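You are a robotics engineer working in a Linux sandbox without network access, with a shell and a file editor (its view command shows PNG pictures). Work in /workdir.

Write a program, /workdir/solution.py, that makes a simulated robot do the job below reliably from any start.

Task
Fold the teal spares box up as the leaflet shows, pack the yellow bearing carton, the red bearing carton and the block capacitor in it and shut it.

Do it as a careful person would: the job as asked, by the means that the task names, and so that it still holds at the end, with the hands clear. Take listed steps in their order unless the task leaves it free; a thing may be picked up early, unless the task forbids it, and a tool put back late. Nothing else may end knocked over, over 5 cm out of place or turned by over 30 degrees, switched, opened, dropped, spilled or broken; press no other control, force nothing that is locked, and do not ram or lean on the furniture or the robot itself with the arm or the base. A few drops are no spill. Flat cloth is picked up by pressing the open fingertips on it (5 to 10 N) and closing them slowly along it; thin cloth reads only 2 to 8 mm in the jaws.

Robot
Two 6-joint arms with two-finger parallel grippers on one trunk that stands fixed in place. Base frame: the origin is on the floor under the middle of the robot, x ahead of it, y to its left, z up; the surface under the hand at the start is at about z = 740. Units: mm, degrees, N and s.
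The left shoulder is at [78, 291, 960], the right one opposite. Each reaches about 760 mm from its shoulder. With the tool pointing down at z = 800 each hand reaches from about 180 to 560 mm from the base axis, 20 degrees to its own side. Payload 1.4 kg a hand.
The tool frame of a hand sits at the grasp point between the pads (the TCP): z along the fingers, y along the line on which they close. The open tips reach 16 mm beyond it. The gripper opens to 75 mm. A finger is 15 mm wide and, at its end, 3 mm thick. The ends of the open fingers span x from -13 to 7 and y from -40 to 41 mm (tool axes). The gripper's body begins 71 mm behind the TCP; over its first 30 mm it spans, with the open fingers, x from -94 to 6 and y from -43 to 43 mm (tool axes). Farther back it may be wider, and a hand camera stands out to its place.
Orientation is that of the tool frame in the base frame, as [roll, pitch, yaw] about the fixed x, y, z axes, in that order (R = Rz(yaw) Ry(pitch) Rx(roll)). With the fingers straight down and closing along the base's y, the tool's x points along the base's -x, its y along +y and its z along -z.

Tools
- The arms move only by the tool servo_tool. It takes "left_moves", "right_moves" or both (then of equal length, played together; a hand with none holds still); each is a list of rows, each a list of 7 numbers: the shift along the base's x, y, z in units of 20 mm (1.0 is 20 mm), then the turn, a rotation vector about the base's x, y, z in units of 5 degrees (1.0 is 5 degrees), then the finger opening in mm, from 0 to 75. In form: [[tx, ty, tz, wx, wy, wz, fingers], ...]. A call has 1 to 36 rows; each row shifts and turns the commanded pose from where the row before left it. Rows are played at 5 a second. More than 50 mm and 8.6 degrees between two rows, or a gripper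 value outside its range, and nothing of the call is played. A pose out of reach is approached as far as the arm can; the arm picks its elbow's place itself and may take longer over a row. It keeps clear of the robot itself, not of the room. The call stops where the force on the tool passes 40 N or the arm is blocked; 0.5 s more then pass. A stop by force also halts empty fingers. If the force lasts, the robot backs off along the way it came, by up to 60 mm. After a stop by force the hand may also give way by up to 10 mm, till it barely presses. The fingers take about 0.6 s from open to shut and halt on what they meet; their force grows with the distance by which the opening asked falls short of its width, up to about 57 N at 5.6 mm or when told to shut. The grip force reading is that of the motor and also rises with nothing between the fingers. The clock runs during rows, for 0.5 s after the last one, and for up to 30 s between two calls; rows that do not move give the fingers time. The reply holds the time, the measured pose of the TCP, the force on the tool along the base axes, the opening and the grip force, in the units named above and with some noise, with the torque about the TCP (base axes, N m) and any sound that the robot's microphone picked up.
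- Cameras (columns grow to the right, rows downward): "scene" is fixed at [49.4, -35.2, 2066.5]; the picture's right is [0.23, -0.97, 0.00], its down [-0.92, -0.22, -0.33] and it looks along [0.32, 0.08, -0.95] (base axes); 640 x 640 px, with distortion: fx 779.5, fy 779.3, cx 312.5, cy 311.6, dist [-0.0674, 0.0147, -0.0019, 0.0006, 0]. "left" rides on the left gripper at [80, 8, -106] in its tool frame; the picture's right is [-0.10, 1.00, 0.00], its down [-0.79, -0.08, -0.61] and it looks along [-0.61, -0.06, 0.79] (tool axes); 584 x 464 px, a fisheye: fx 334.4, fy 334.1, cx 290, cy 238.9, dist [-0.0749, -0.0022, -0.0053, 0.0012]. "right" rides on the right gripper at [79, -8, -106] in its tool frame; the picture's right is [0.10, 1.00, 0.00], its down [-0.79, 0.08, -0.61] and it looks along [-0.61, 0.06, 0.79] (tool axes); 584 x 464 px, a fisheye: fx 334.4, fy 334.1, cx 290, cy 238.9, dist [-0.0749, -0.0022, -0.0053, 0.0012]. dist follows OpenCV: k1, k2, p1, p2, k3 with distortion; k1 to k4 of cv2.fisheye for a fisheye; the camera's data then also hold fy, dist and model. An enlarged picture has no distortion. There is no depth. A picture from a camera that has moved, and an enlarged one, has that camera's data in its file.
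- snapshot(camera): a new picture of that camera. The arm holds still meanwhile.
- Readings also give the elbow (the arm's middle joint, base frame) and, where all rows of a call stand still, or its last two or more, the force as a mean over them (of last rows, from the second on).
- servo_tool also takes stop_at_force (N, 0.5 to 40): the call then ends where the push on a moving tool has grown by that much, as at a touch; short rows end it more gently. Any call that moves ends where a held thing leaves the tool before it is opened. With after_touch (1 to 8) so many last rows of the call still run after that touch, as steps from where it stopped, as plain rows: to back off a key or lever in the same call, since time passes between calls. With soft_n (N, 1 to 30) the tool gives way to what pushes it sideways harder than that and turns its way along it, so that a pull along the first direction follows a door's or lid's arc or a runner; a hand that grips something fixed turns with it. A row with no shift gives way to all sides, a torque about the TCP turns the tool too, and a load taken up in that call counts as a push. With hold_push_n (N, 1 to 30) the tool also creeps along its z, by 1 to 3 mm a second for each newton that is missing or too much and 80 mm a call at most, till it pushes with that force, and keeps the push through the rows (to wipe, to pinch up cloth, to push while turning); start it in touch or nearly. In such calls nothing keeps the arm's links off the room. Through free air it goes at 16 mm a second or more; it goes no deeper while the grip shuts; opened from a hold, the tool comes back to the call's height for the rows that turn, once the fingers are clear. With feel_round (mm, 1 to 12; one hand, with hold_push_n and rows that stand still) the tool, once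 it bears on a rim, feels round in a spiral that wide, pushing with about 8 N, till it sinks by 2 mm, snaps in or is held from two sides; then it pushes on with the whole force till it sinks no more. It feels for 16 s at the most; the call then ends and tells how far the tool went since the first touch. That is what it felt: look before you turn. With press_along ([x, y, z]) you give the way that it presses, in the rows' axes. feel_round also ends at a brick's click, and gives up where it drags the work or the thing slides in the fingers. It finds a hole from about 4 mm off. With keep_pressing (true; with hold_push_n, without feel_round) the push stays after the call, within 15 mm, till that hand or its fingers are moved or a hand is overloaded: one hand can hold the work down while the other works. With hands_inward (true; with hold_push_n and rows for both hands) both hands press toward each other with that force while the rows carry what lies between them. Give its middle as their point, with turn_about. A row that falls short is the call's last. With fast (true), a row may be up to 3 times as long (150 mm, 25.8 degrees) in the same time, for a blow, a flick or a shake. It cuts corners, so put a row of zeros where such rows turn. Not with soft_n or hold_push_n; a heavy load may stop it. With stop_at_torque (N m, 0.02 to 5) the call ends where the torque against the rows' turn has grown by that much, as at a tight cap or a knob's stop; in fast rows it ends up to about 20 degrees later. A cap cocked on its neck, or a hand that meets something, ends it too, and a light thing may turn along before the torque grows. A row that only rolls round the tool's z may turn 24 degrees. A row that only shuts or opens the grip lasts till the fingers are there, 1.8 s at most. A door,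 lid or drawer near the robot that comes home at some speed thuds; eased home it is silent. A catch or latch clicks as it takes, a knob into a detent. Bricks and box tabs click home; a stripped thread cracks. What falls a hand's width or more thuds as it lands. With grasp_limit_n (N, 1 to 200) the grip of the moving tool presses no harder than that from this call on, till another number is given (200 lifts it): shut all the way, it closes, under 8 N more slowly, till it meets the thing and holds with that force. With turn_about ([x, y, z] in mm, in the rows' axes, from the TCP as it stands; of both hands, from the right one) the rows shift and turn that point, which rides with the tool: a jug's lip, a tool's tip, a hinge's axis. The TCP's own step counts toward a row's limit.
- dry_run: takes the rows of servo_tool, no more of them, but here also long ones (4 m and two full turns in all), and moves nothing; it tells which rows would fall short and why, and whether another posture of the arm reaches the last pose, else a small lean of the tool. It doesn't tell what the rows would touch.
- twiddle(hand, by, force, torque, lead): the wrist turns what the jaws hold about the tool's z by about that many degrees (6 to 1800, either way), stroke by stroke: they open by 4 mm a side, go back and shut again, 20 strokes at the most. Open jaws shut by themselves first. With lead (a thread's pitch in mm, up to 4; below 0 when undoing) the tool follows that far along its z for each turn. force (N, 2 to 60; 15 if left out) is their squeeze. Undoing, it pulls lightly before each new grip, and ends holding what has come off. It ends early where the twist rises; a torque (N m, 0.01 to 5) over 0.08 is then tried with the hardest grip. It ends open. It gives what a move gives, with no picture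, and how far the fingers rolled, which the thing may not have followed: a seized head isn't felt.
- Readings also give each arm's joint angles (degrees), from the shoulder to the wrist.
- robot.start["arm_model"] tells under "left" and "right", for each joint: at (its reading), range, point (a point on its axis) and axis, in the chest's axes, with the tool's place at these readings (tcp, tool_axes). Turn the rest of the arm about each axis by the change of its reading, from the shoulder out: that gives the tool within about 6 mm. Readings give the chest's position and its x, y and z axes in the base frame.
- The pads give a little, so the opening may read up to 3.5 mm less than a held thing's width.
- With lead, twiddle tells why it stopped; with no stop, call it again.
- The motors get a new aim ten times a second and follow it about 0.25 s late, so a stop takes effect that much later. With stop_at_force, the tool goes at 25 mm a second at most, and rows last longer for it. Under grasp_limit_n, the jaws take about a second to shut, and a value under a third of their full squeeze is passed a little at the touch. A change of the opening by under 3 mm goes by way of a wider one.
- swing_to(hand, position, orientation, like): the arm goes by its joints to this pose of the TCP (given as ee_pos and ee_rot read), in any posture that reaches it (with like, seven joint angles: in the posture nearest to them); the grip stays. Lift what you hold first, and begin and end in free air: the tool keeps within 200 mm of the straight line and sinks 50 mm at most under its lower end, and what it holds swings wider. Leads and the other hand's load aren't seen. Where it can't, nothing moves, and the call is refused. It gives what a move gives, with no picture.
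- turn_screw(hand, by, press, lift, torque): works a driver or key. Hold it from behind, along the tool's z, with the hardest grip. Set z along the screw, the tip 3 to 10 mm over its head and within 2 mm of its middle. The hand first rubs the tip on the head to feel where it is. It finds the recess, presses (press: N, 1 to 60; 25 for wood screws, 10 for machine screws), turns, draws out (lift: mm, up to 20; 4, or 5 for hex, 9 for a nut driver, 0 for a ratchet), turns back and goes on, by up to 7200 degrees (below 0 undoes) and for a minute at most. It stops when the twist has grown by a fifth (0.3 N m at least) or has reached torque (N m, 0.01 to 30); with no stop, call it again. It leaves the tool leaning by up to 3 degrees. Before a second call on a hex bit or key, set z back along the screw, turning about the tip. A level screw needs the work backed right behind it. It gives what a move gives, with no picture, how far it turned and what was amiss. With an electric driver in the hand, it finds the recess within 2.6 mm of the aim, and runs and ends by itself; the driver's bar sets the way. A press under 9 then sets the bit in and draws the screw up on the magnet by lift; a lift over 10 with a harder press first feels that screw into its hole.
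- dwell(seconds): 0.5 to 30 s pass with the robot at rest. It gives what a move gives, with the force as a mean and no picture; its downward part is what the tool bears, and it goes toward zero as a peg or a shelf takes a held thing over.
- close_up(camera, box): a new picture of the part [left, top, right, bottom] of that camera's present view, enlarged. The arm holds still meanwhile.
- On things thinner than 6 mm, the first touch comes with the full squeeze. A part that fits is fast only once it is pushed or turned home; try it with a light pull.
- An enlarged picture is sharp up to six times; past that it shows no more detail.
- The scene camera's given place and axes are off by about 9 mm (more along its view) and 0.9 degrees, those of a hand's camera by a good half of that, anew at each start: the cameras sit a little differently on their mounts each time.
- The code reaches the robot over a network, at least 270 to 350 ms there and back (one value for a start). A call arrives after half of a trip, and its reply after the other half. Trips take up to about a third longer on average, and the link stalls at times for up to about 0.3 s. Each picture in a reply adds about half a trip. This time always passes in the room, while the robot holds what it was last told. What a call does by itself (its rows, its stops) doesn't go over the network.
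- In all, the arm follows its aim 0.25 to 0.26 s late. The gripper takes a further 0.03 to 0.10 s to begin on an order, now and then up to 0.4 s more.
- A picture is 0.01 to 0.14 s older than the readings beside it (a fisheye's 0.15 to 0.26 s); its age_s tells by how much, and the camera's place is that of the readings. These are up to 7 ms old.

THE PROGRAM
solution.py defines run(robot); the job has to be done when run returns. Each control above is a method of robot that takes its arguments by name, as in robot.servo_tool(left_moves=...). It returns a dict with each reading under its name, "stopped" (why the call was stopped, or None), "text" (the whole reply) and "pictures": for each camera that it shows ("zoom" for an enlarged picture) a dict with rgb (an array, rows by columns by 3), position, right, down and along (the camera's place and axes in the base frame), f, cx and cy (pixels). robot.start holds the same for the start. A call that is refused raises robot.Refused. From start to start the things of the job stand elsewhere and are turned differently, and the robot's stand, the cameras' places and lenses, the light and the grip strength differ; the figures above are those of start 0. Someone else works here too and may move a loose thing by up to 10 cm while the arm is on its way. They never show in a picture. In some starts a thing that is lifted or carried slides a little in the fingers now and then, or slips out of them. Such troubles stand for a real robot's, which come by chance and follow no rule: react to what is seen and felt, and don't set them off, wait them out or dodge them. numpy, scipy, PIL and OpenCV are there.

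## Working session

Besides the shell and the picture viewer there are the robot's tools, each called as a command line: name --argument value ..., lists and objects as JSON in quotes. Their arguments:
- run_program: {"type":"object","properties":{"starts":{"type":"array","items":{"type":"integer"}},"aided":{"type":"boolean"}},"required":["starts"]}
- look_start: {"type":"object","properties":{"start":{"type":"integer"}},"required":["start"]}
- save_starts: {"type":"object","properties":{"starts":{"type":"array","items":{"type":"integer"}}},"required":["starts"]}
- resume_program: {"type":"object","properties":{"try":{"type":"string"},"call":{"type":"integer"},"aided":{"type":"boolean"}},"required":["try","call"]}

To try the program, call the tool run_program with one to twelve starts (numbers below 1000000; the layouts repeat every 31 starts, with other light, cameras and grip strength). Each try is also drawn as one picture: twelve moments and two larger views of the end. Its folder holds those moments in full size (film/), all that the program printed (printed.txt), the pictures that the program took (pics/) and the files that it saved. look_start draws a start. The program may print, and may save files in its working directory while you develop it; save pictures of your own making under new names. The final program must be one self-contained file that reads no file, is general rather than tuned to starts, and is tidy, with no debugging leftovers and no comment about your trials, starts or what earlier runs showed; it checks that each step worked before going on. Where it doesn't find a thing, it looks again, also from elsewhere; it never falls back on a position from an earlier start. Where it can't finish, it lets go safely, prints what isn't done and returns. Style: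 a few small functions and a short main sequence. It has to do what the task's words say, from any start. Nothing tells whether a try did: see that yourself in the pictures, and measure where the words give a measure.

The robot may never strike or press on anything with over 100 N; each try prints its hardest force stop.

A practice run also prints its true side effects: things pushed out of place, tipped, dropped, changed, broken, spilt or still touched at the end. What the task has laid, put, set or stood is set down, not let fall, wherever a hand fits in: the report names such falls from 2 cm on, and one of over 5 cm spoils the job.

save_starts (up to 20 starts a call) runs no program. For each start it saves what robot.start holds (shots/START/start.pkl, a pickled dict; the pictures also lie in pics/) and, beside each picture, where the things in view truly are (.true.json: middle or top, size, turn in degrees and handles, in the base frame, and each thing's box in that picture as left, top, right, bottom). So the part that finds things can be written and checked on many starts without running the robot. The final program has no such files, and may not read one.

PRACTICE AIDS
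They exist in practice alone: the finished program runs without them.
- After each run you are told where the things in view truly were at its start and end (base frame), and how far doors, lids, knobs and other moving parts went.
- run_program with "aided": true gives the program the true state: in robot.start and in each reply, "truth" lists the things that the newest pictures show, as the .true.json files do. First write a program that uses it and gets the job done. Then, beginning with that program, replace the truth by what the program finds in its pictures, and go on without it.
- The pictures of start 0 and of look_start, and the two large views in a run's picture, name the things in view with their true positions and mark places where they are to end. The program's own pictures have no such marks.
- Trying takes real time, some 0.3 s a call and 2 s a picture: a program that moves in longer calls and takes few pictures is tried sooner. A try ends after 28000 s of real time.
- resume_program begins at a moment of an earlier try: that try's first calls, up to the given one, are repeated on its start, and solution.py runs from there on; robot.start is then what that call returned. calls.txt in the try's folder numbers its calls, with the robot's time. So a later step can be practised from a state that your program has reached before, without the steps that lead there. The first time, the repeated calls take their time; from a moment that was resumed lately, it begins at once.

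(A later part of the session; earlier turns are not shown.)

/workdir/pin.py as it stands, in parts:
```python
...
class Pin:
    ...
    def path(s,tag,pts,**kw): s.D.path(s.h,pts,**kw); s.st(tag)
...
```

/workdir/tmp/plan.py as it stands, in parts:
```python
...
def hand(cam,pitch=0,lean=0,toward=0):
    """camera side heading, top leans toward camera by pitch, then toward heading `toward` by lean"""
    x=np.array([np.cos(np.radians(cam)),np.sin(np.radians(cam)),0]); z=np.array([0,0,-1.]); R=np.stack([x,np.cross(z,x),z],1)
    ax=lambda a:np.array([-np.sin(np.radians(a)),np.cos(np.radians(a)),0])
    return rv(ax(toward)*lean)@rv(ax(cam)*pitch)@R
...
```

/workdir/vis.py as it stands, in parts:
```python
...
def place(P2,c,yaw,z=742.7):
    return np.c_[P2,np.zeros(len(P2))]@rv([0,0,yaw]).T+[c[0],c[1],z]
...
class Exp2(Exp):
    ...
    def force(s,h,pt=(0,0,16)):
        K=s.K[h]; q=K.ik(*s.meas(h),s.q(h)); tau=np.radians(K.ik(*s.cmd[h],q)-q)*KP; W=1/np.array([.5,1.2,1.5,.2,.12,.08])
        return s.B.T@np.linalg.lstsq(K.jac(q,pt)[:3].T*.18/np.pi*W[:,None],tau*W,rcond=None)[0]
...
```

View /workdir/tmp/a.png

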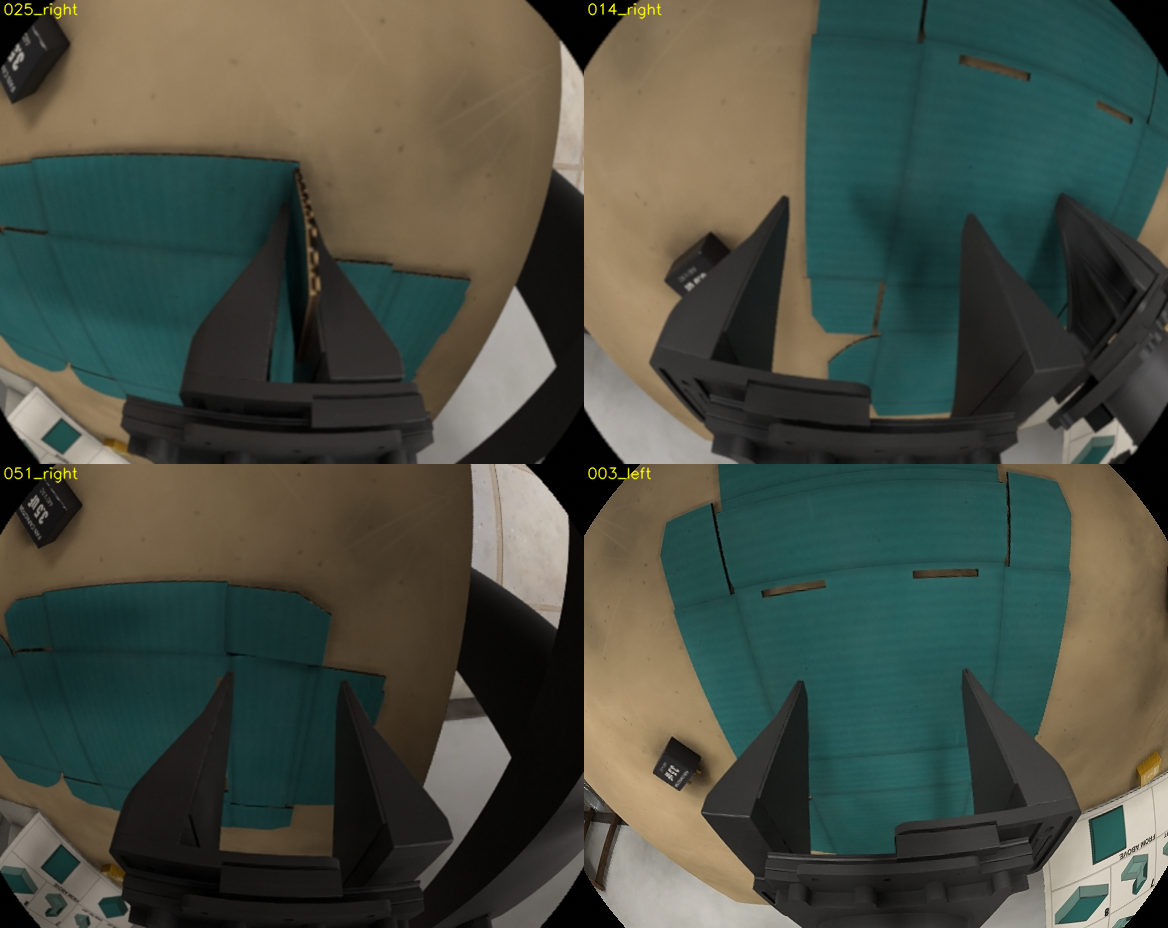

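```bash
mkdir -p /workdir/src; cd /workdir/src; cat > a_base.py <<'E'
"""Fold the teal spares box, pack two cartons and a capacitor in it and shut it.

Lengths are in mm, angles in degrees, forces in N. A pose is a 4 x 4 matrix; that of a
hand has its origin between the ends of the fingers. The box frame lies on the table
under the middle of the floor panel, with x toward the lid.
"""
from collections import namedtuple

import cv2
import numpy as np
from scipy.ndimage import map_coordinates
from scipy.optimize import least_squares
from scipy.spatial.transform import Rotation

TABLE = 740.0
CARD = 2.7
OPEN = 75.0
UP = np.array([0.0, 0.0, 1.0])
HANDS = ("left", "right")


class Trouble(Exception):
    """A step did not work."""


# ---------------------------------------------------------------- poses

def heading(angle):
    return np.array([np.cos(np.radians(angle)), np.sin(np.radians(angle)), 0.0])


def wrap(angle):
    return (angle + 180.0) % 360.0 - 180.0


def shift(vector):
    pose = np.eye(4)
    pose[:3, 3] = vector
    return pose


def turn(vector, about=(0.0, 0.0, 0.0)):
    """The pose that turns by a rotation vector about a point."""
    pose = np.eye(4)
    pose[:3, :3] = cv2.Rodrigues(np.radians(np.asarray(vector, float)))[0]
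    pose[:3, 3] = about - pose[:3, :3] @ about
    return pose


def turn_between(first, second):
    return Rotation.from_matrix(second[:3, :3] @ first[:3, :3].T).as_rotvec(degrees=True)


def blend(first, second, share):
    pose = turn(share * turn_between(first, second)) @ first
    pose[:3, 3] = first[:3, 3] + share * (second[:3, 3] - first[:3, 3])
    return pose


def carry(pose, points):
    return np.asarray(points, float) @ pose[:3, :3].T + pose[:3, 3]


def on_table(place):
    """The pose of a frame that lies on the table at (x, y, heading)."""
    return shift([place[0], place[1], TABLE]) @ turn(UP * place[2])


def aim(point, camera, pitch=0.0, lean=0.0, toward=0.0):
    """A hand that points down at a point, with its camera on the side of a heading.

    Its top is tipped to the camera's side by pitch, then to the heading toward by lean.
    """
    upright = turn(UP * camera) @ np.diag([1.0, -1.0, -1.0, 1.0])
    return shift(point) @ turn(heading(toward + 90) * lean) @ turn(heading(camera + 90) * pitch) @ upright


# ---------------------------------------------------------------- arms

SHOULDERS = {"left": np.array([60.0, 300.0, 960.0]), "right": np.array([60.0, -300.0, 960.0])}
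JOINT_AXES = np.eye(3)[[2, 1, 1, 1, 0, 2]]
LINKS = np.array([[20, 0, 0], [0, 0, 264], [0, 0, 252.2], [0, 0, 74], [0, 0, 0], [43.8, 0, 182.5]])
JOINT_RANGE = np.array([[-110, 110], [-85, 115], [15, 155], [-73, 100], [-85, 85], [-117, 117]])
STIFFNESS = np.radians([80e3, 80e3, 80e3, 12e3, 12e3, 12e3])  # N mm per degree
FRICTION = np.array([0.3, 0.9, 1.2, 0.9, 0.6, 0.35])  # how far a moving joint trails its command
TCP = shift([0, 0, -16])
# Balls (x, y, z, radius) that cover a hand.
HAND_BALLS = np.array([[0, 0, -12, 12], [-25, 0, -58, 34], [-70, 22, -100, 30], [-70, -22, -100, 30],
                       [-18, 22, -100, 30], [-18, -22, -100, 30], [-44, 0, -140, 45], [-44, 0, -185, 50],
                       [40, 0, -125, 18], [80, 0, -122, 25]])

Way = namedtuple("Way", "pose width force", defaults=[np.zeros(3)])


def chain(hand, joints):
    """The poses of the six joints and of the hand."""
    poses = [shift(SHOULDERS[hand])]
    for axis, link, angle in zip(JOINT_AXES, LINKS, joints):
        poses.append(poses[-1] @ turn(axis * angle) @ shift(link))
    return np.array(poses)


def solve(hand, pose):
    """The joint angles for a pose of the hand, or for an array of poses."""
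    axes = pose[..., :3, :3]
    wrist = pose[..., :3, 3] - axes @ LINKS[5] - SHOULDERS[hand]
    swing = np.arctan2(wrist[..., 1], wrist[..., 0])
    outward = np.stack([np.cos(swing), np.sin(swing), 0 * swing], -1)
    fingers = axes[..., 2]
    pitch = np.arctan2(-(fingers * outward).sum(-1), -fingers[..., 2])
    tilt = -np.arcsin((fingers * np.cross(UP, outward)).sum(-1))
    unrolled = UP * np.sin(pitch)[..., None] - outward * np.cos(pitch)[..., None]
    roll = np.arctan2(-(unrolled * axes[..., 1]).sum(-1), (unrolled * axes[..., 0]).sum(-1))
    upper, fore, link = LINKS[1:4, 2]
    out = np.hypot(wrist[..., 0], wrist[..., 1]) - LINKS[0, 0] + link * np.sin(pitch)
    high = wrist[..., 2] + link * np.cos(pitch)
    elbow = np.arccos(np.clip((out ** 2 + high ** 2 - upper ** 2 - fore ** 2) / (2 * upper * fore), -1, 1))
    lift = np.arctan2(out, high) - np.arctan2(fore * np.sin(elbow), upper + fore * np.cos(elbow))
    return np.degrees(np.stack([swing, lift, elbow, np.pi + pitch - lift - elbow, tilt, roll], -1))


def joint_room(hand, poses):
    """By how many degrees the tightest joint stays within its range at these poses."""
    joints = solve(hand, np.asarray(poses))
    return np.minimum(joints - JOINT_RANGE[:, 0], JOINT_RANGE[:, 1] - joints).min()


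def balls(hand, joints):
    poses = chain(hand, joints)
    arm = np.linspace(poses[2, :3, 3], poses[3, :3, 3], 6)
    return np.vstack([np.c_[arm, np.full(6, 42.0)], np.c_[carry(poses[6], HAND_BALLS[:, :3]), HAND_BALLS[:, 3]]])


def clearance(first, second):
    return (np.linalg.norm(first[:, None, :3] - second[:, :3], axis=2) - first[:, 3:] - second[:, 3]).min()


class Arm:
    """One soft arm: what it reads, what it was told and how both differ from the truth."""

    def __init__(self, name, start):
        self.name = name
        self.offsets = np.zeros(6)
        self.sag = np.zeros(6)
        self.slack = np.zeros(6)
        self.read(start)
        self.lens = np.linalg.inv(self.read_pose) @ camera_pose(start["pictures"][name])
        self.mount = np.eye(4)
        self.restart()

    def read(self, reply):
        angles = Rotation.from_euler("xyz", reply[self.name + "_ee_rot"], degrees=True)
        tcp = shift(reply[self.name + "_ee_pos"]) @ turn(angles.as_rotvec(degrees=True))
        self.read_pose = tcp @ np.linalg.inv(TCP)
        self.joints = solve(self.name, self.read_pose)
        self.width = reply[self.name + "_width"]
        self.grip = reply[self.name + "_finger_force"]

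    def restart(self):
        """After a stop the robot commands the pose that it measured."""
        self.command = self.read_pose @ TCP
        self.wanted = self.joints
        self.way = Way(self.pose, min(self.width, OPEN))
        self.adrift = True

    @property
    def pose(self):
        return chain(self.name, self.joints + self.offsets)[6]

    def learn(self):
        """At rest in free air, what is left between aim and reading is put right from now on."""
        if self.adrift:
            self.command = chain(self.name, self.joints + self.sag + FRICTION * self.slack)[6] @ TCP
        else:
            self.sag += 0.6 * (self.wanted - self.joints)
        self.adrift = False

    def rows(self, way):
        """The rows that take the hand to a way point and make it push with its force."""
        joints = solve(self.name, way.pose)
        poses = chain(self.name, joints)
        axes = np.einsum("kij,kj->ki", poses[:6, :3, :3], JOINT_AXES)
        torques = np.cross(axes, poses[6, :3, 3] - poses[:6, :3, 3]) @ way.force
        wanted = joints - self.offsets
        self.slack = np.clip(self.slack + (wanted - self.wanted) / 0.3, -1, 1)
        command = chain(self.name, wanted + self.sag + FRICTION * self.slack + torques / STIFFNESS)[6] @ TCP
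        step = np.r_[(command - self.command)[:3, 3] / 20, turn_between(self.command, command) / 5]
        count = int(max(np.linalg.norm(step[:3]) / 2.45, np.linalg.norm(step[3:]) / 1.7)) + 1
        self.command, self.wanted, self.way = command, wanted, way
        return [[*map(float, step / count), float(way.width)]] * count


def between(first, second, step):
    """Way points from first to second, at most step apart and with a gentle change of force."""
    count = int(max(np.linalg.norm((second.pose - first.pose)[:3, 3]) / step,
                    np.linalg.norm(turn_between(first.pose, second.pose)) / 7,
                    np.linalg.norm(second.force - first.force) / 5) - 1e-6) + 1
    return [Way(blend(first.pose, second.pose, share), second.width, first.force + share * (second.force - first.force))
            for share in np.arange(1, count + 1) / count]


def fine(start, ways, step):
    return [way for pair in zip([start] + ways, ways) for way in between(*pair, step)]


# ---------------------------------------------------------------- cameras

def camera_pose(picture):
    pose = shift(picture["position"])
    axes = np.stack([picture["right"], picture["down"], picture["along"]], 1)
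    pose[:3, :3] = Rotation.from_matrix(axes).as_matrix()
    return pose


def project(picture, eye, points):
    """The pixels of points, for a camera at the pose eye."""
    x, y, z = np.moveaxis((points - eye[:3, 3]) @ eye[:3, :3], -1, 0)
    if picture.get("model") == "fisheye":
        radius = np.hypot(x, y) + 1e-9
        angle = np.minimum(np.arctan2(radius, z), 1.3)
        gain = angle * np.polyval([*picture["dist"][::-1], 1], angle ** 2) / radius
    else:
        k1, k2 = picture.get("dist", (0, 0))[:2]
        gain = np.polyval([k2, k1, 1], (x ** 2 + y ** 2) / z ** 2) / z
    return np.stack([picture["cx"] + picture["f"] * gain * x,
                     picture["cy"] + picture.get("fy", picture["f"]) * gain * y], -1)


def sample(image, pixels):
    return map_coordinates(image, [pixels[..., 1], pixels[..., 0]], order=1, cval=0.0)


def tealness(rgb):
    """Well above 0 on the card, below 0 on the table and on cut edges, near 0 on the grey robot."""
    rgb = rgb.astype("f4")
    return (rgb[..., 1] + rgb[..., 2] - 2 * rgb[..., 0]) / (rgb.sum(-1) + 30)


FINGER_ENDS = np.array([[5.3, -38.9, -0.3], [5.3, 38.9, -0.3]])


def find_finger_end(picture, near):
    """The pixel of the tip of a grey finger that is seen against the card, or None."""
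    size, scale = 180, picture["f"] / 668
    to_picture = np.array([[scale, 0, near[0] - scale * size / 2], [0, scale, near[1] - scale * size / 2]])
    patch = cv2.warpAffine(cv2.GaussianBlur(picture["rgb"].astype("f4"), (0, 0), 0.7), to_picture, (size, size),
                           flags=cv2.INTER_CUBIC | cv2.WARP_INVERSE_MAP, borderMode=cv2.BORDER_REPLICATE)
    grey = (np.ptp(patch, axis=-1) < 0.2 * (patch.max(-1) + 15)).astype("u1")
    labels = cv2.connectedComponents(cv2.morphologyEx(grey, cv2.MORPH_OPEN, np.ones((3, 3), "u1")))[1]
    if not labels[-1].any():
        return None
    finger = labels == np.bincount(labels[-1][labels[-1] > 0]).argmax()
    row = np.argmax(finger.any(1))
    column = int(np.nonzero(finger[row])[0].mean())
    if not (14 <= row <= size - 25 and 14 < column < size - 14) or finger[row + 12].sum() > 30:
        return None
    behind = np.median(patch[row - 12:row - 7, column - 6:column + 7], (0, 1))
    own = np.median(patch[row + 8:row + 14][finger[row + 8:row + 14]], 0)
    hue = behind - behind.mean()
    share = (patch[row - 8:row + 12, column - 12:column + 13] - own) @ hue / (hue @ (behind - own))
    tip = cv2.resize(share, None, fx=4, fy=4, interpolation=cv2.INTER_CUBIC) < 0.5
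    top = np.argmax(tip.sum(1) >= 24)
    if tip[top].sum() < 24:
        return None
    return to_picture @ [column - 12.375 + np.nonzero(tip[top:top + 24])[1].mean() / 4, row - 8.5 + top / 4, 1]


def fit_mount(picture, lens):
    """How a hand's camera is off its given place, from where it sees the open fingers; or None."""
    ends = [find_finger_end(picture, pixel) for pixel in project(picture, lens, FINGER_ENDS)]
    if ends[0] is None or ends[1] is None:
        return None

    def mount(error):
        return shift(error[:3]) @ turn(error[3:], lens[:3, 3])

    def misfit(error):
        pixels = project(picture, mount(error) @ lens, FINGER_ENDS) - ends
        return np.r_[pixels.ravel() * 1000 / picture["f"], error[:3] / 5, error[3:] / 0.4]

    return mount(least_squares(misfit, np.zeros(6)).x)
E
cat > b_box.py <<'E'


# ---------------------------------------------------------------- the box

# A panel hangs on its parent by a crease through the point hinge and lies toward the heading out.
Panel = namedtuple("Panel", "parent hinge out outline")


def both_halves(half):
    return half + [(x, -y) for x, y in half[::-1]]


def blank_panels():
    panels = {
        "floor": Panel(None, (0, 0), 0, both_halves([(71.5, 76.5), (-71.5, 76.5)])),
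        "front wall": Panel("floor", (-71.5, 0), 180, both_halves([(-71.5, 77.8), (-119.6, 77.8)])),
        "wall top": Panel("front wall", (-119.6, 0), 180, both_halves([(-119.6, 73.6), (-126.5, 73.6)])),
        "inner wall": Panel("wall top", (-126.5, 0), 180, both_halves(
            [(-126.5, 73.5), (-173, 70.7), (-173, 61), (-175.7, 59), (-175.7, 25), (-173, 23)])),
        "back wall": Panel("floor", (71.5, 0), 0, both_halves([(119.7, 77.8), (71.5, 77.8)])),
        "lid": Panel("back wall", (119.7, 0), 0, both_halves([(252.7, 72), (119.7, 72)])),
        "flap": Panel("lid", (252.7, 0), 0, both_halves([(293, 55.5), (252.7, 66.5)]))}
    for side, sign in (("left", 1), ("right", -1)):
        for name, parent, hinge, out, outline in (
                ("side", "floor", (0, 76.5), 90, [(68.2, 76.5), (68.2, 124.5), (-68.2, 124.5), (-68.2, 76.5)]),
                ("front ear", side + " side", (-68.2, 100), 180,
                 [(-68.2, 122.7), (-108, 122.7), (-127.8, 112.3), (-127.8, 79.4), (-68.2, 79.4)]),
                ("back ear", side + " side", (68.2, 100), 0,
                 [(68.2, 79.4), (123.3, 79.4), (123.3, 112.3), (104.5, 122.7), (68.2, 122.7)]),
                ("wing", "lid", (200, 72), 90,
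                 [(245, 72), (231, 111.7), (170, 111.7), (146, 98), (133, 87), (127.5, 79), (126, 72)])):
            panels[f"{side} {name}"] = Panel(parent, (hinge[0], sign * hinge[1]), sign * out,
                                             [(x, sign * y) for x, y in outline[::sign]])
    return panels


PANELS = blank_panels()
NAMES = list(PANELS)
MAP_CORNER = np.array([-200, -150])


def panel_map():
    """The number of the panel at each half millimetre of the flat blank."""
    numbers = np.full((600, 1040), -1, np.int32)
    for number, panel in enumerate(PANELS.values()):
        cv2.fillPoly(numbers, [np.rint((np.array(panel.outline) - MAP_CORNER) * 2).astype("i4")], number)
    return numbers


PANEL_MAP = panel_map()


def panel_at(points):
    cells = np.rint(np.clip((points[..., :2] - MAP_CORNER) * 2, 0, [1039, 599])).astype(int)
    return PANEL_MAP[cells[..., 1], cells[..., 0]]


def rim_points():
    """Points along the panels' edges: their panels, places and outward normals, and if the edge is a cut one."""
    rim = []
    for number, panel in enumerate(PANELS.values()):
        corners = np.c_[panel.outline, np.full(len(panel.outline), CARD / 2)]
        for first, second in zip(corners, np.roll(corners, -1, 0)):
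            length = np.linalg.norm(second - first)
            along = (second - first) / length
            rim += [(number, first + along * far, np.cross(along, UP)) for far in np.arange(4, length - 3, 5)]
    numbers, points, normals = map(np.array, zip(*rim))
    return numbers, points, normals, panel_at(points + 0.8 * normals) < 0


RIM_PANELS, RIM_POINTS, RIM_NORMALS, RIM_CUT = rim_points()


def panel_poses(shape):
    """The poses that take each panel from the flat blank to its place. A shape is x, y, heading and the creases' angles."""
    poses = {None: on_table(shape[:3])}
    for (name, panel), angle in zip(PANELS.items(), [0, *shape[3:]]):
        poses[name] = poses[panel.parent] @ turn(heading(panel.out - 90) * angle, (*panel.hinge, CARD / 2))
    return np.array([poses[name] for name in NAMES])


def first_hit(poses, origin, points):
    """Where the lines from origin through points first meet the card, as a share of the way to the points."""
    nearest = np.full(points.shape[:-1], np.inf)
    for number, back in enumerate(np.linalg.inv(poses)):
        start = carry(back, origin)
        rays = carry(back, points) - start
        share = (CARD * (start[2] > CARD / 2) - start[2]) / (rays[..., 2] + 1e-9)
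        meets = (share > 0) & (panel_at(start + share[..., None] * rays) == number)
        nearest = np.where(meets, np.minimum(nearest, share), nearest)
    return nearest


def rim_in_space(poses, origin):
    """The rim points on those faces of the card that look toward origin, and their outward normals."""
    poses = poses[RIM_PANELS]
    points = np.einsum("kij,kj->ki", poses[:, :3, :3], RIM_POINTS) + poses[:, :3, 3]
    faces = poses[:, :3, 2]
    points += faces * np.sign(((origin - points) * faces).sum(1))[:, None] * CARD / 2
    return points, np.einsum("kij,kj->ki", poses[:, :3, :3], RIM_NORMALS), faces


class View:
    """A picture, made ready for finding the card's edges in it."""

    def __init__(self, picture):
        self.picture = picture
        rgb = picture["rgb"].astype("f4")
        self.teal = tealness(rgb)
        self.level = rgb[..., 1] + rgb[..., 2] - 2 * rgb[..., 0]
        self.lit = (cv2.erode(cv2.dilate(rgb.max(-1), np.ones((5, 5))), np.ones((17, 17))) > 6).astype("f4")

    def rim(self, shape, eye):
        """The rim points that should show as an edge: their numbers, pixels and outward directions."""
        poses, origin = panel_poses(shape), eye[:3, 3]
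        points, normals, faces = rim_in_space(poses, origin)
        pixels = project(self.picture, eye, points)
        along = project(self.picture, eye, points + np.cross(normals, faces)) - pixels
        across = along[:, ::-1] * [1, -1] / (np.linalg.norm(along, axis=1)[:, None] + 1e-9)
        across *= np.sign(((project(self.picture, eye, points + normals) - pixels) * across).sum(1))[:, None]
        sight = (origin - points) / np.linalg.norm(origin - points, axis=1)[:, None]
        beyond = normals - sight * (normals * sight).sum(1)[:, None]
        beyond /= np.linalg.norm(beyond, axis=1)[:, None]
        free = np.isinf(first_hit(poses, origin, points + 2.5 * beyond))
        striped = RIM_CUT & ((normals * sight).sum(1) > 0.55) & (points[:, 2] > TABLE + 10)
        shown = (free | striped) & (first_hit(poses, origin, points) > 0.98) & (sample(self.lit, pixels) > 0.9)
        return np.nonzero(shown)[0], pixels[shown], across[shown]

    def edges(self, pixels, across, reach):
        """How far out from each pixel the teal ends, and whether such an end was found."""
        steps = np.arange(-reach - 6, reach + 6.1, 0.5)
        lines = pixels[:, None] + steps[:, None] * across[:, None]
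        aside = across[:, None, ::-1] * [2, -2]
        teal, level = (sum(sample(image, lines + k * aside) for k in (-1, 0, 1)) / 3 for image in (self.teal, self.level))
        ends = (teal[:, 6:-18] > 0.18) & (np.minimum(teal[:, 17:-7], teal[:, 22:-2]) < -0.04)
        drop = np.where(ends, level[:, 8:-16] - level[:, 16:-8], 0) / (1 + np.abs(steps[12:-12]) / reach)
        best = drop.argmax(1) + 12
        near = np.take_along_axis(level, best[:, None] + np.arange(-6, 7), 1)
        inside, outside = near[:, :2].mean(1)[:, None], near[:, -2:].mean(1)[:, None]
        filled = np.clip((near - outside) / (inside - outside + 1e-6), 0, 1).sum(1)
        return steps[best] + (filled - 6.5) / 2, drop.max(1, initial=0) > 8

    def agreement(self, shape, eye, panels=None):
        """How many rim points show an edge where they should, and how many plainly do not."""
        numbers, pixels, across = self.rim(shape, eye)
        if panels is not None:
            chosen = np.isin(RIM_PANELS[numbers], panels)
            pixels, across = pixels[chosen], across[chosen]
        found = self.edges(pixels, across, 2.5)[1]
        wrong = (sample(self.teal, pixels - 4 * across) < -0.1) | (sample(self.teal, pixels + 3 * across) > 0.25)
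        return found.sum(), (wrong & ~found).sum()


CELL = 4.0
GROUND = np.stack(np.meshgrid(np.arange(80, 900, CELL), np.arange(-560, 560, CELL), [TABLE], indexing="ij"), -1)[:, :, 0]


def search_box(views, shape, turns):
    """The place (x, y, heading) at which the box best covers the teal in some (view, eye) pairs."""
    votes = 0
    for view, eye in views:
        pixels = project(view.picture, eye, GROUND)
        teal = sample(view.teal, pixels) * sample(view.lit, pixels)
        votes = votes + 1.0 * (teal > 0.2) - 1.0 * (teal < -0.1)
    span = np.arange(-320, 321, CELL)
    patch = np.stack(np.meshgrid(span, span, [0], indexing="ij"), -1)[:, :, 0] + [shape[0], shape[1], TABLE]
    cover = np.isfinite(first_hit(panel_poses(shape), views[0][1][:3, 3], patch)).astype("f4")
    stamp = 2 * cover - cv2.dilate(cover, np.ones((11, 11)))
    middle = len(span) // 2
    votes = np.pad(np.clip(votes, -1, 1).astype("f4"), middle)
    best = []
    for angle in turns:
        turned = cv2.warpAffine(stamp, cv2.getRotationMatrix2D((middle, middle), float(angle), 1), stamp.shape)
        score, cell = cv2.minMaxLoc(cv2.matchTemplate(votes, turned, cv2.TM_CCORR))[1::2]
        best.append((score / cover.sum(), *GROUND[cell[1], cell[0], :2], shape[2] + angle))
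    return max(best)[0], np.array(max(best)[1:])


class Tracker:
    """A Kalman filter for the arms' joint offsets and the box's shape, fed by the hand cameras."""

    def __init__(self, arms):
        self.arms = arms
        self.state = np.zeros(15 + len(NAMES) - 1)
        self.cover = np.diag(np.r_[[2.5] * 12, 30, 30, 5, [0.2] * (len(NAMES) - 1)] ** 2)
        self.shape = self.state[12:]
        for number, arm in enumerate(arms.values()):
            arm.offsets = self.state[6 * number:6 * number + 6]

    @property
    def frame(self):
        return on_table(self.shape)

    def angle(self, name):
        return self.shape[2 + NAMES.index(name)]

    def forget(self, index, value, spread):
        self.state[index] = value
        self.cover[index, :] = self.cover[:, index] = 0
        self.cover[index, index] = np.square(spread)

    def expect_place(self, place):
        self.forget([12, 13, 14], place, [30, 30, 10])

    def expect_angle(self, name, angle, spread=8.0):
        self.forget(14 + NAMES.index(name), angle, spread)

    def eye(self, arm, view, state=None):
        """Where the camera truly was when it took a picture."""
        first = 6 * HANDS.index(arm.name)
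        offsets = (self.state if state is None else state)[first:first + 6]
        joints = solve(arm.name, camera_pose(view.picture) @ np.linalg.inv(arm.lens))
        return chain(arm.name, joints + offsets)[6] @ arm.mount @ arm.lens

    def fit(self, arm, view, state, reaches):
        """The state and covariance that best explain the edges in a picture."""
        first = 6 * HANDS.index(arm.name)
        drift = np.r_[np.zeros(12), 1.0, 1.0, 0.4, np.where(np.abs(self.shape[3:]) > 3, 1.5, 0.1)]
        drift[first:first + 6] = 0.15
        prior = np.linalg.inv(self.cover + np.diag(drift ** 2))
        state = state.copy()

        def pixels_at(state, numbers):
            eye = self.eye(arm, view, state)
            return project(view.picture, eye, rim_in_space(panel_poses(state[12:]), eye[:3, 3])[0][numbers])

        for reach in reaches:
            numbers, pixels, across = view.rim(state[12:], self.eye(arm, view, state))
            miss, found = view.edges(pixels, across, reach)
            slopes = np.zeros((len(numbers), len(state)))
            for index in np.nonzero(drift)[0]:
                nudged = state + 0.01 * (np.arange(len(state)) == index)
                slopes[:, index] = np.clip(((pixels_at(nudged, numbers) - pixels) * across).sum(1) / 0.01, -30, 30)
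            noise, step = max(reach / 4, 1.0), np.zeros(len(state))
            for _ in range(6):
                weights = found * np.where(RIM_CUT[numbers], 1, 0.1) / (noise ** 2 + (miss - slopes @ step) ** 2)
                information = prior + slopes.T @ (weights[:, None] * slopes)
                step = np.linalg.solve(information, prior @ (self.state - state) + slopes.T @ (weights * miss))
            state += step
        return state, np.linalg.inv(information)

    def update(self, arm, view, reaches=(20, 10, 5, 3, 3), guess=None):
        """Take in a picture; False if the box does not show in it as expected."""
        state = self.state.copy()
        if guess is not None:
            state[12:15] = guess
        state, cover = self.fit(arm, view, state, reaches)
        right, wrong = view.agreement(state[12:], self.eye(arm, view, state))
        self.last = (right, wrong, state - self.state)  #dbg
        if right < 30 or wrong > 0.45 * right:
            return False
        self.state[:], self.cover = state, cover
        return True

    def scan(self, arm, view, name, angles):
        """Try angles for one crease against a picture and go on from the best."""
        eye, shape = self.eye(arm, view), self.shape.copy()
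        scores = []
        for angle in angles:
            shape[2 + NAMES.index(name)] = angle
            right, wrong = view.agreement(shape, eye, [NAMES.index(name)])
            scores.append(right - 0.5 * wrong)
        self.scores = scores  #dbg
        self.expect_angle(name, angles[np.argmax(np.convolve(scores, [0.3, 1, 0.3], "same"))], 4.0)
        return max(scores)
E
cat > /workdir/build.py <<'E'
#!/usr/bin/env python3
"""build.py dev -> core.py (with #dbg lines); build.py final -> solution.py without them"""
import glob,sys,re
t=''.join(open(f).read() for f in sorted(glob.glob('/workdir/src/?_*.py')))
if sys.argv[1:]==['final']:
    open('/workdir/solution.py','w').write(''.join(l for l in t.splitlines(True) if '#dbg' not in l))
open('/workdir/core.py','w').write(t)
E
chmod +x /workdir/build.py; cd /workdir; ./build.py; cat > tmp/t1.py <<'E'
import sys,pickle,time; sys.path.insert(0,'/workdir')
from core import *
np.set_printoptions(precision=1,suppress=True,linewidth=200)
B=pickle.load(open('/workdir/tmp/boxposes.pkl','rb'))
print(len(RIM_CUT),RIM_CUT.sum())
for s in range(31):
    st=pickle.load(open(f'/workdir/shots/{s}/start.pkl','rb'))
    arms={h:Arm(h,st) for h in HANDS}
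    if s<2:
        for h,a in arms.items(): print(a.joints,st[h+'_joint angles'],abs(chain(h,a.joints)[6]-a.read_pose).max(),a.lens[:3,3])
    T=Tracker(arms); t=time.time()
    V=[(View(p),camera_pose(p)) for p in(st['pictures'][c] for c in('scene','left','right'))]
    sc,pl=search_box(V,np.r_[400,0,0,np.zeros(14)],np.arange(-180,180,4))
    sc1,pl1=search_box(V[:1],np.r_[400,0,0,np.zeros(14)],np.arange(-180,180,4))
    o=f"{s} {sc:.2f} {pl-np.r_[B[s][0][:2],B[s][1]]} {sc1:.2f} {pl1-np.r_[B[s][0][:2],B[s][1]]} {time.time()-t:.1f}s"
    T.expect_place(pl)
    for (v,e),h in zip(V[1:],HANDS):
        g=search_box([(v,T.eye(arms[h],v))],T.shape,np.arange(-12,13,3))[1]
        ok=T.update(arms[h],v,(30,20,10,5,3,3),g); o+=f" | {ok} {T.last[0]} {T.last[1]}"
    print(o,T.shape[:3]-np.r_[B[s][0][:2],B[s][1]],f'{time.time()-t:.1f}s')
E
python3 tmp/t1.py
```

```text
947 333
[-27.1   8.8  77.5  93.4  -0.1 -26.9] [27.1, 8.8, 0.0, 91.3, 79.6, 90.2, 26.9] 5.684341886080802e-14 [  78.6    6.4 -122. ]
[32.9 18.9 74.9 85.9  0.4 32.9] [32.9, 19.0, 0.0, 88.5, 72.1, 90.4, 32.8] 7.105427357601002e-14 [  79.3   -8.  -121.4]
0 1.16 [ 9.8 -8.7  0.2] 0.95 [ 9.8 -4.7  0.2] 1.1s | True 212 0 | True 204 0 [-1.7  1.5 -0.4] 2.5s
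[-31.4  16.2  78.4  85.2   0.3 -31.1] [31.3, 16.2, 0.0, 92.2, 71.4, 89.6, 31.1] 2.2737367544323206e-13 [  80.3    6.4 -122.3]
[28.2 11.5 68.5 99.8 -0.4 28.2] [28.2, 11.5, 0.0, 82.3, 86.0, 89.6, 28.2] 5.684341886080802e-14 [  79.6   -7.9 -121.6]
1 1.22 [-13.3   3.5   1.7] 1.09 [-13.3   3.5   1.7] 1.1s | True 220 4 | True 255 0 [ 0.  -0.8  0.9] 2.7s
2 1.22 [-8.5 -5.  -1.2] 1.10 [ -8.5 -13.    2.8] 1.0s | True 242 2 | True 219 0 [-6.5 -4.  -1.7] 2.3s
3 1.16 [ 6.1  3.1 -0.3] 0.89 [ 2.1 -8.9 -0.3] 0.9s | True 213 1 | True 202 0 [-4.7 -4.9 -1.1] 2.5s
4 1.12 [-22.4   0.3   3. ] 1.05 [-26.4   8.3  -1. ] 1.1s | True 188 0 | True 178 0 [-2.2  0.3 -0.4] 2.4s
5 1.05 [-6.9 -4.7 -0.9] 0.73 [ 17.1 -20.7  -0.9] 0.9s | True 186 0 | True 205 0 [-11.7  -0.   -0.5] 2.2s
6 1.08 [21.3 -0.1  2.4] 1.14 [-18.7  15.9   2.4] 0.8s | True 202 1 | True 217 0 [-8.3 -2.  -2.1] 1.9s
7 1.07 [-2.7  6.8 -1.9] 0.95 [25.3 -5.2 -1.9] 1.1s | True 232 5 | True 207 0 [ 4.7 -4.  -1.2] 2.8s
8 1.14 [-18.1  -6.    0.4] 1.21 [-14.1 -10.    0.4] 1.1s | True 222 0 | True 213 0 [15.8 -8.5 -1.6] 2.7s
9 1.16 [-6.1 -8.4  0.1] 1.02 [-6.1 -8.4  0.1] 1.1s | True 216 0 | True 224 0 [ 7.7 -3.1  1.7] 2.7s
10 1.16 [-0.6 16.2 -0.2] 0.85 [-0.6 16.2 -0.2] 0.7s | True 203 0 | True 225 0 [-6.9 -9.3 -1.3] 1.8s
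11 1.07 [  2.8 -16.9   1.2] 1.09 [  6.8 -20.9   1.2] 0.7s | True 149 1 | True 173 0 [6.6 8.1 1.1] 2.1s
12 1.10 [ 0.6 18.9  2.3] 0.89 [ 4.6 26.9  2.3] 0.8s | True 182 0 | True 227 0 [-17.4   8.9   0.6] 2.2s
13 1.19 [-4.6  9.5  1.9] 1.12 [-4.6  9.5  1.9] 0.9s | True 197 0 | True 237 0 [-4.8  1.3  0.4] 2.5s
14 1.14 [-10.8   4.9   3. ] 1.21 [-10.8   4.9  -1. ] 0.9s | True 196 0 | True 214 0 [ 0.3 -3.9 -0.7] 2.3s
15 1.05 [ 0.2 -0.7 -1.1] 1.02 [ -7.8 -24.7  -1.1] 1.0s | True 164 0 | True 217 0 [-15.9  -2.7  -0.7] 2.5s
16 1.10 [-19.3  -2.8   0.3] 1.07 [-19.3  -6.8   0.3] 1.0s | True 183 1 | True 198 0 [7.1 0.  2.6] 2.4s
17 1.16 [4.6 0.5 0.8] 0.84 [0.6 4.5 0.8] 1.0s | True 154 0 | True 204 0 [-6.9 -0.7 -0.2] 2.5s
18 1.12 [ 5.   7.8 -0.2] 1.14 [ -7.  -12.2  -0.2] 1.0s | True 126 1 | True 241 3 [-5.2 -5.  -0.7] 2.3s
19 1.12 [-3.4 17.4  1.6] 0.80 [-11.4  29.4  -2.4] 0.9s | True 234 0 | True 207 0 [ 1.6 -8.8  0.9] 2.2s
20 1.16 [-2.9  3.1 -1. ] 1.19 [ 5.1 -0.9 -1. ] 1.0s | True 211 0 | True 200 0 [-10.4  -6.6  -3.1] 2.5s
21 0.96 [-2.9  1.3  0.3] 0.72 [-2.9 -6.7  0.3] 0.9s | True 178 2 | True 185 0 [ -5.1 -10.3   1. ] 2.5s
22 1.07 [ 4.5 -1.6 -1. ] 0.89 [ 8.5  2.4 -1. ] 1.1s | True 189 1 | True 169 0 [1.8 5.7 2.9] 2.6s
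23 1.13 [25.  -9.3 -1.1] 1.06 [25.  -9.3 -1.1] 1.1s | True 132 4 | True 211 0 [2.8 2.6 1. ] 2.6s
24 1.16 [-5.6 -5.  -0.1] 1.12 [-5.6 -1.  -0.1] 0.9s | True 207 0 | True 227 0 [12.9 -1.1  2.6] 2.4s
25 1.03 [-19.3  -2.7   0.2] 1.19 [12.7  9.3  0.2] 1.0s | True 205 0 | True 235 0 [ 8.6 10.3  0.9] 2.6s
26 1.13 [ 11.7 -30.1   1.6] 1.01 [ 19.7 -30.1  -2.4] 1.0s | True 203 0 | True 189 0 [-4.2  5.4  0.6] 2.6s
27 1.07 [-9.6 -9.8  2.1] 0.96 [-21.6  14.2  -1.9] 1.0s | True 224 9 | True 241 0 [11.4 11.9  2.1] 2.6s
28 1.17 [-4.3 16.3  2.1] 1.15 [ 3.7 44.3  2.1] 1.0s | True 226 1 | True 223 0 [15.3 -0.4  0.4] 2.6s
29 1.12 [-14.1   6.8  -0.1] 1.02 [-2.1 10.8 -0.1] 1.2s | True 189 22 | True 230 0 [2.8 3.6 0.2] 3.0s
30 1.10 [-10.8  18.    1.1] 0.96 [  5.2 -14.    1.1] 1.1s | True 192 0 | True 188 0 [-0.8  0.3 -0.1] 2.7s
```

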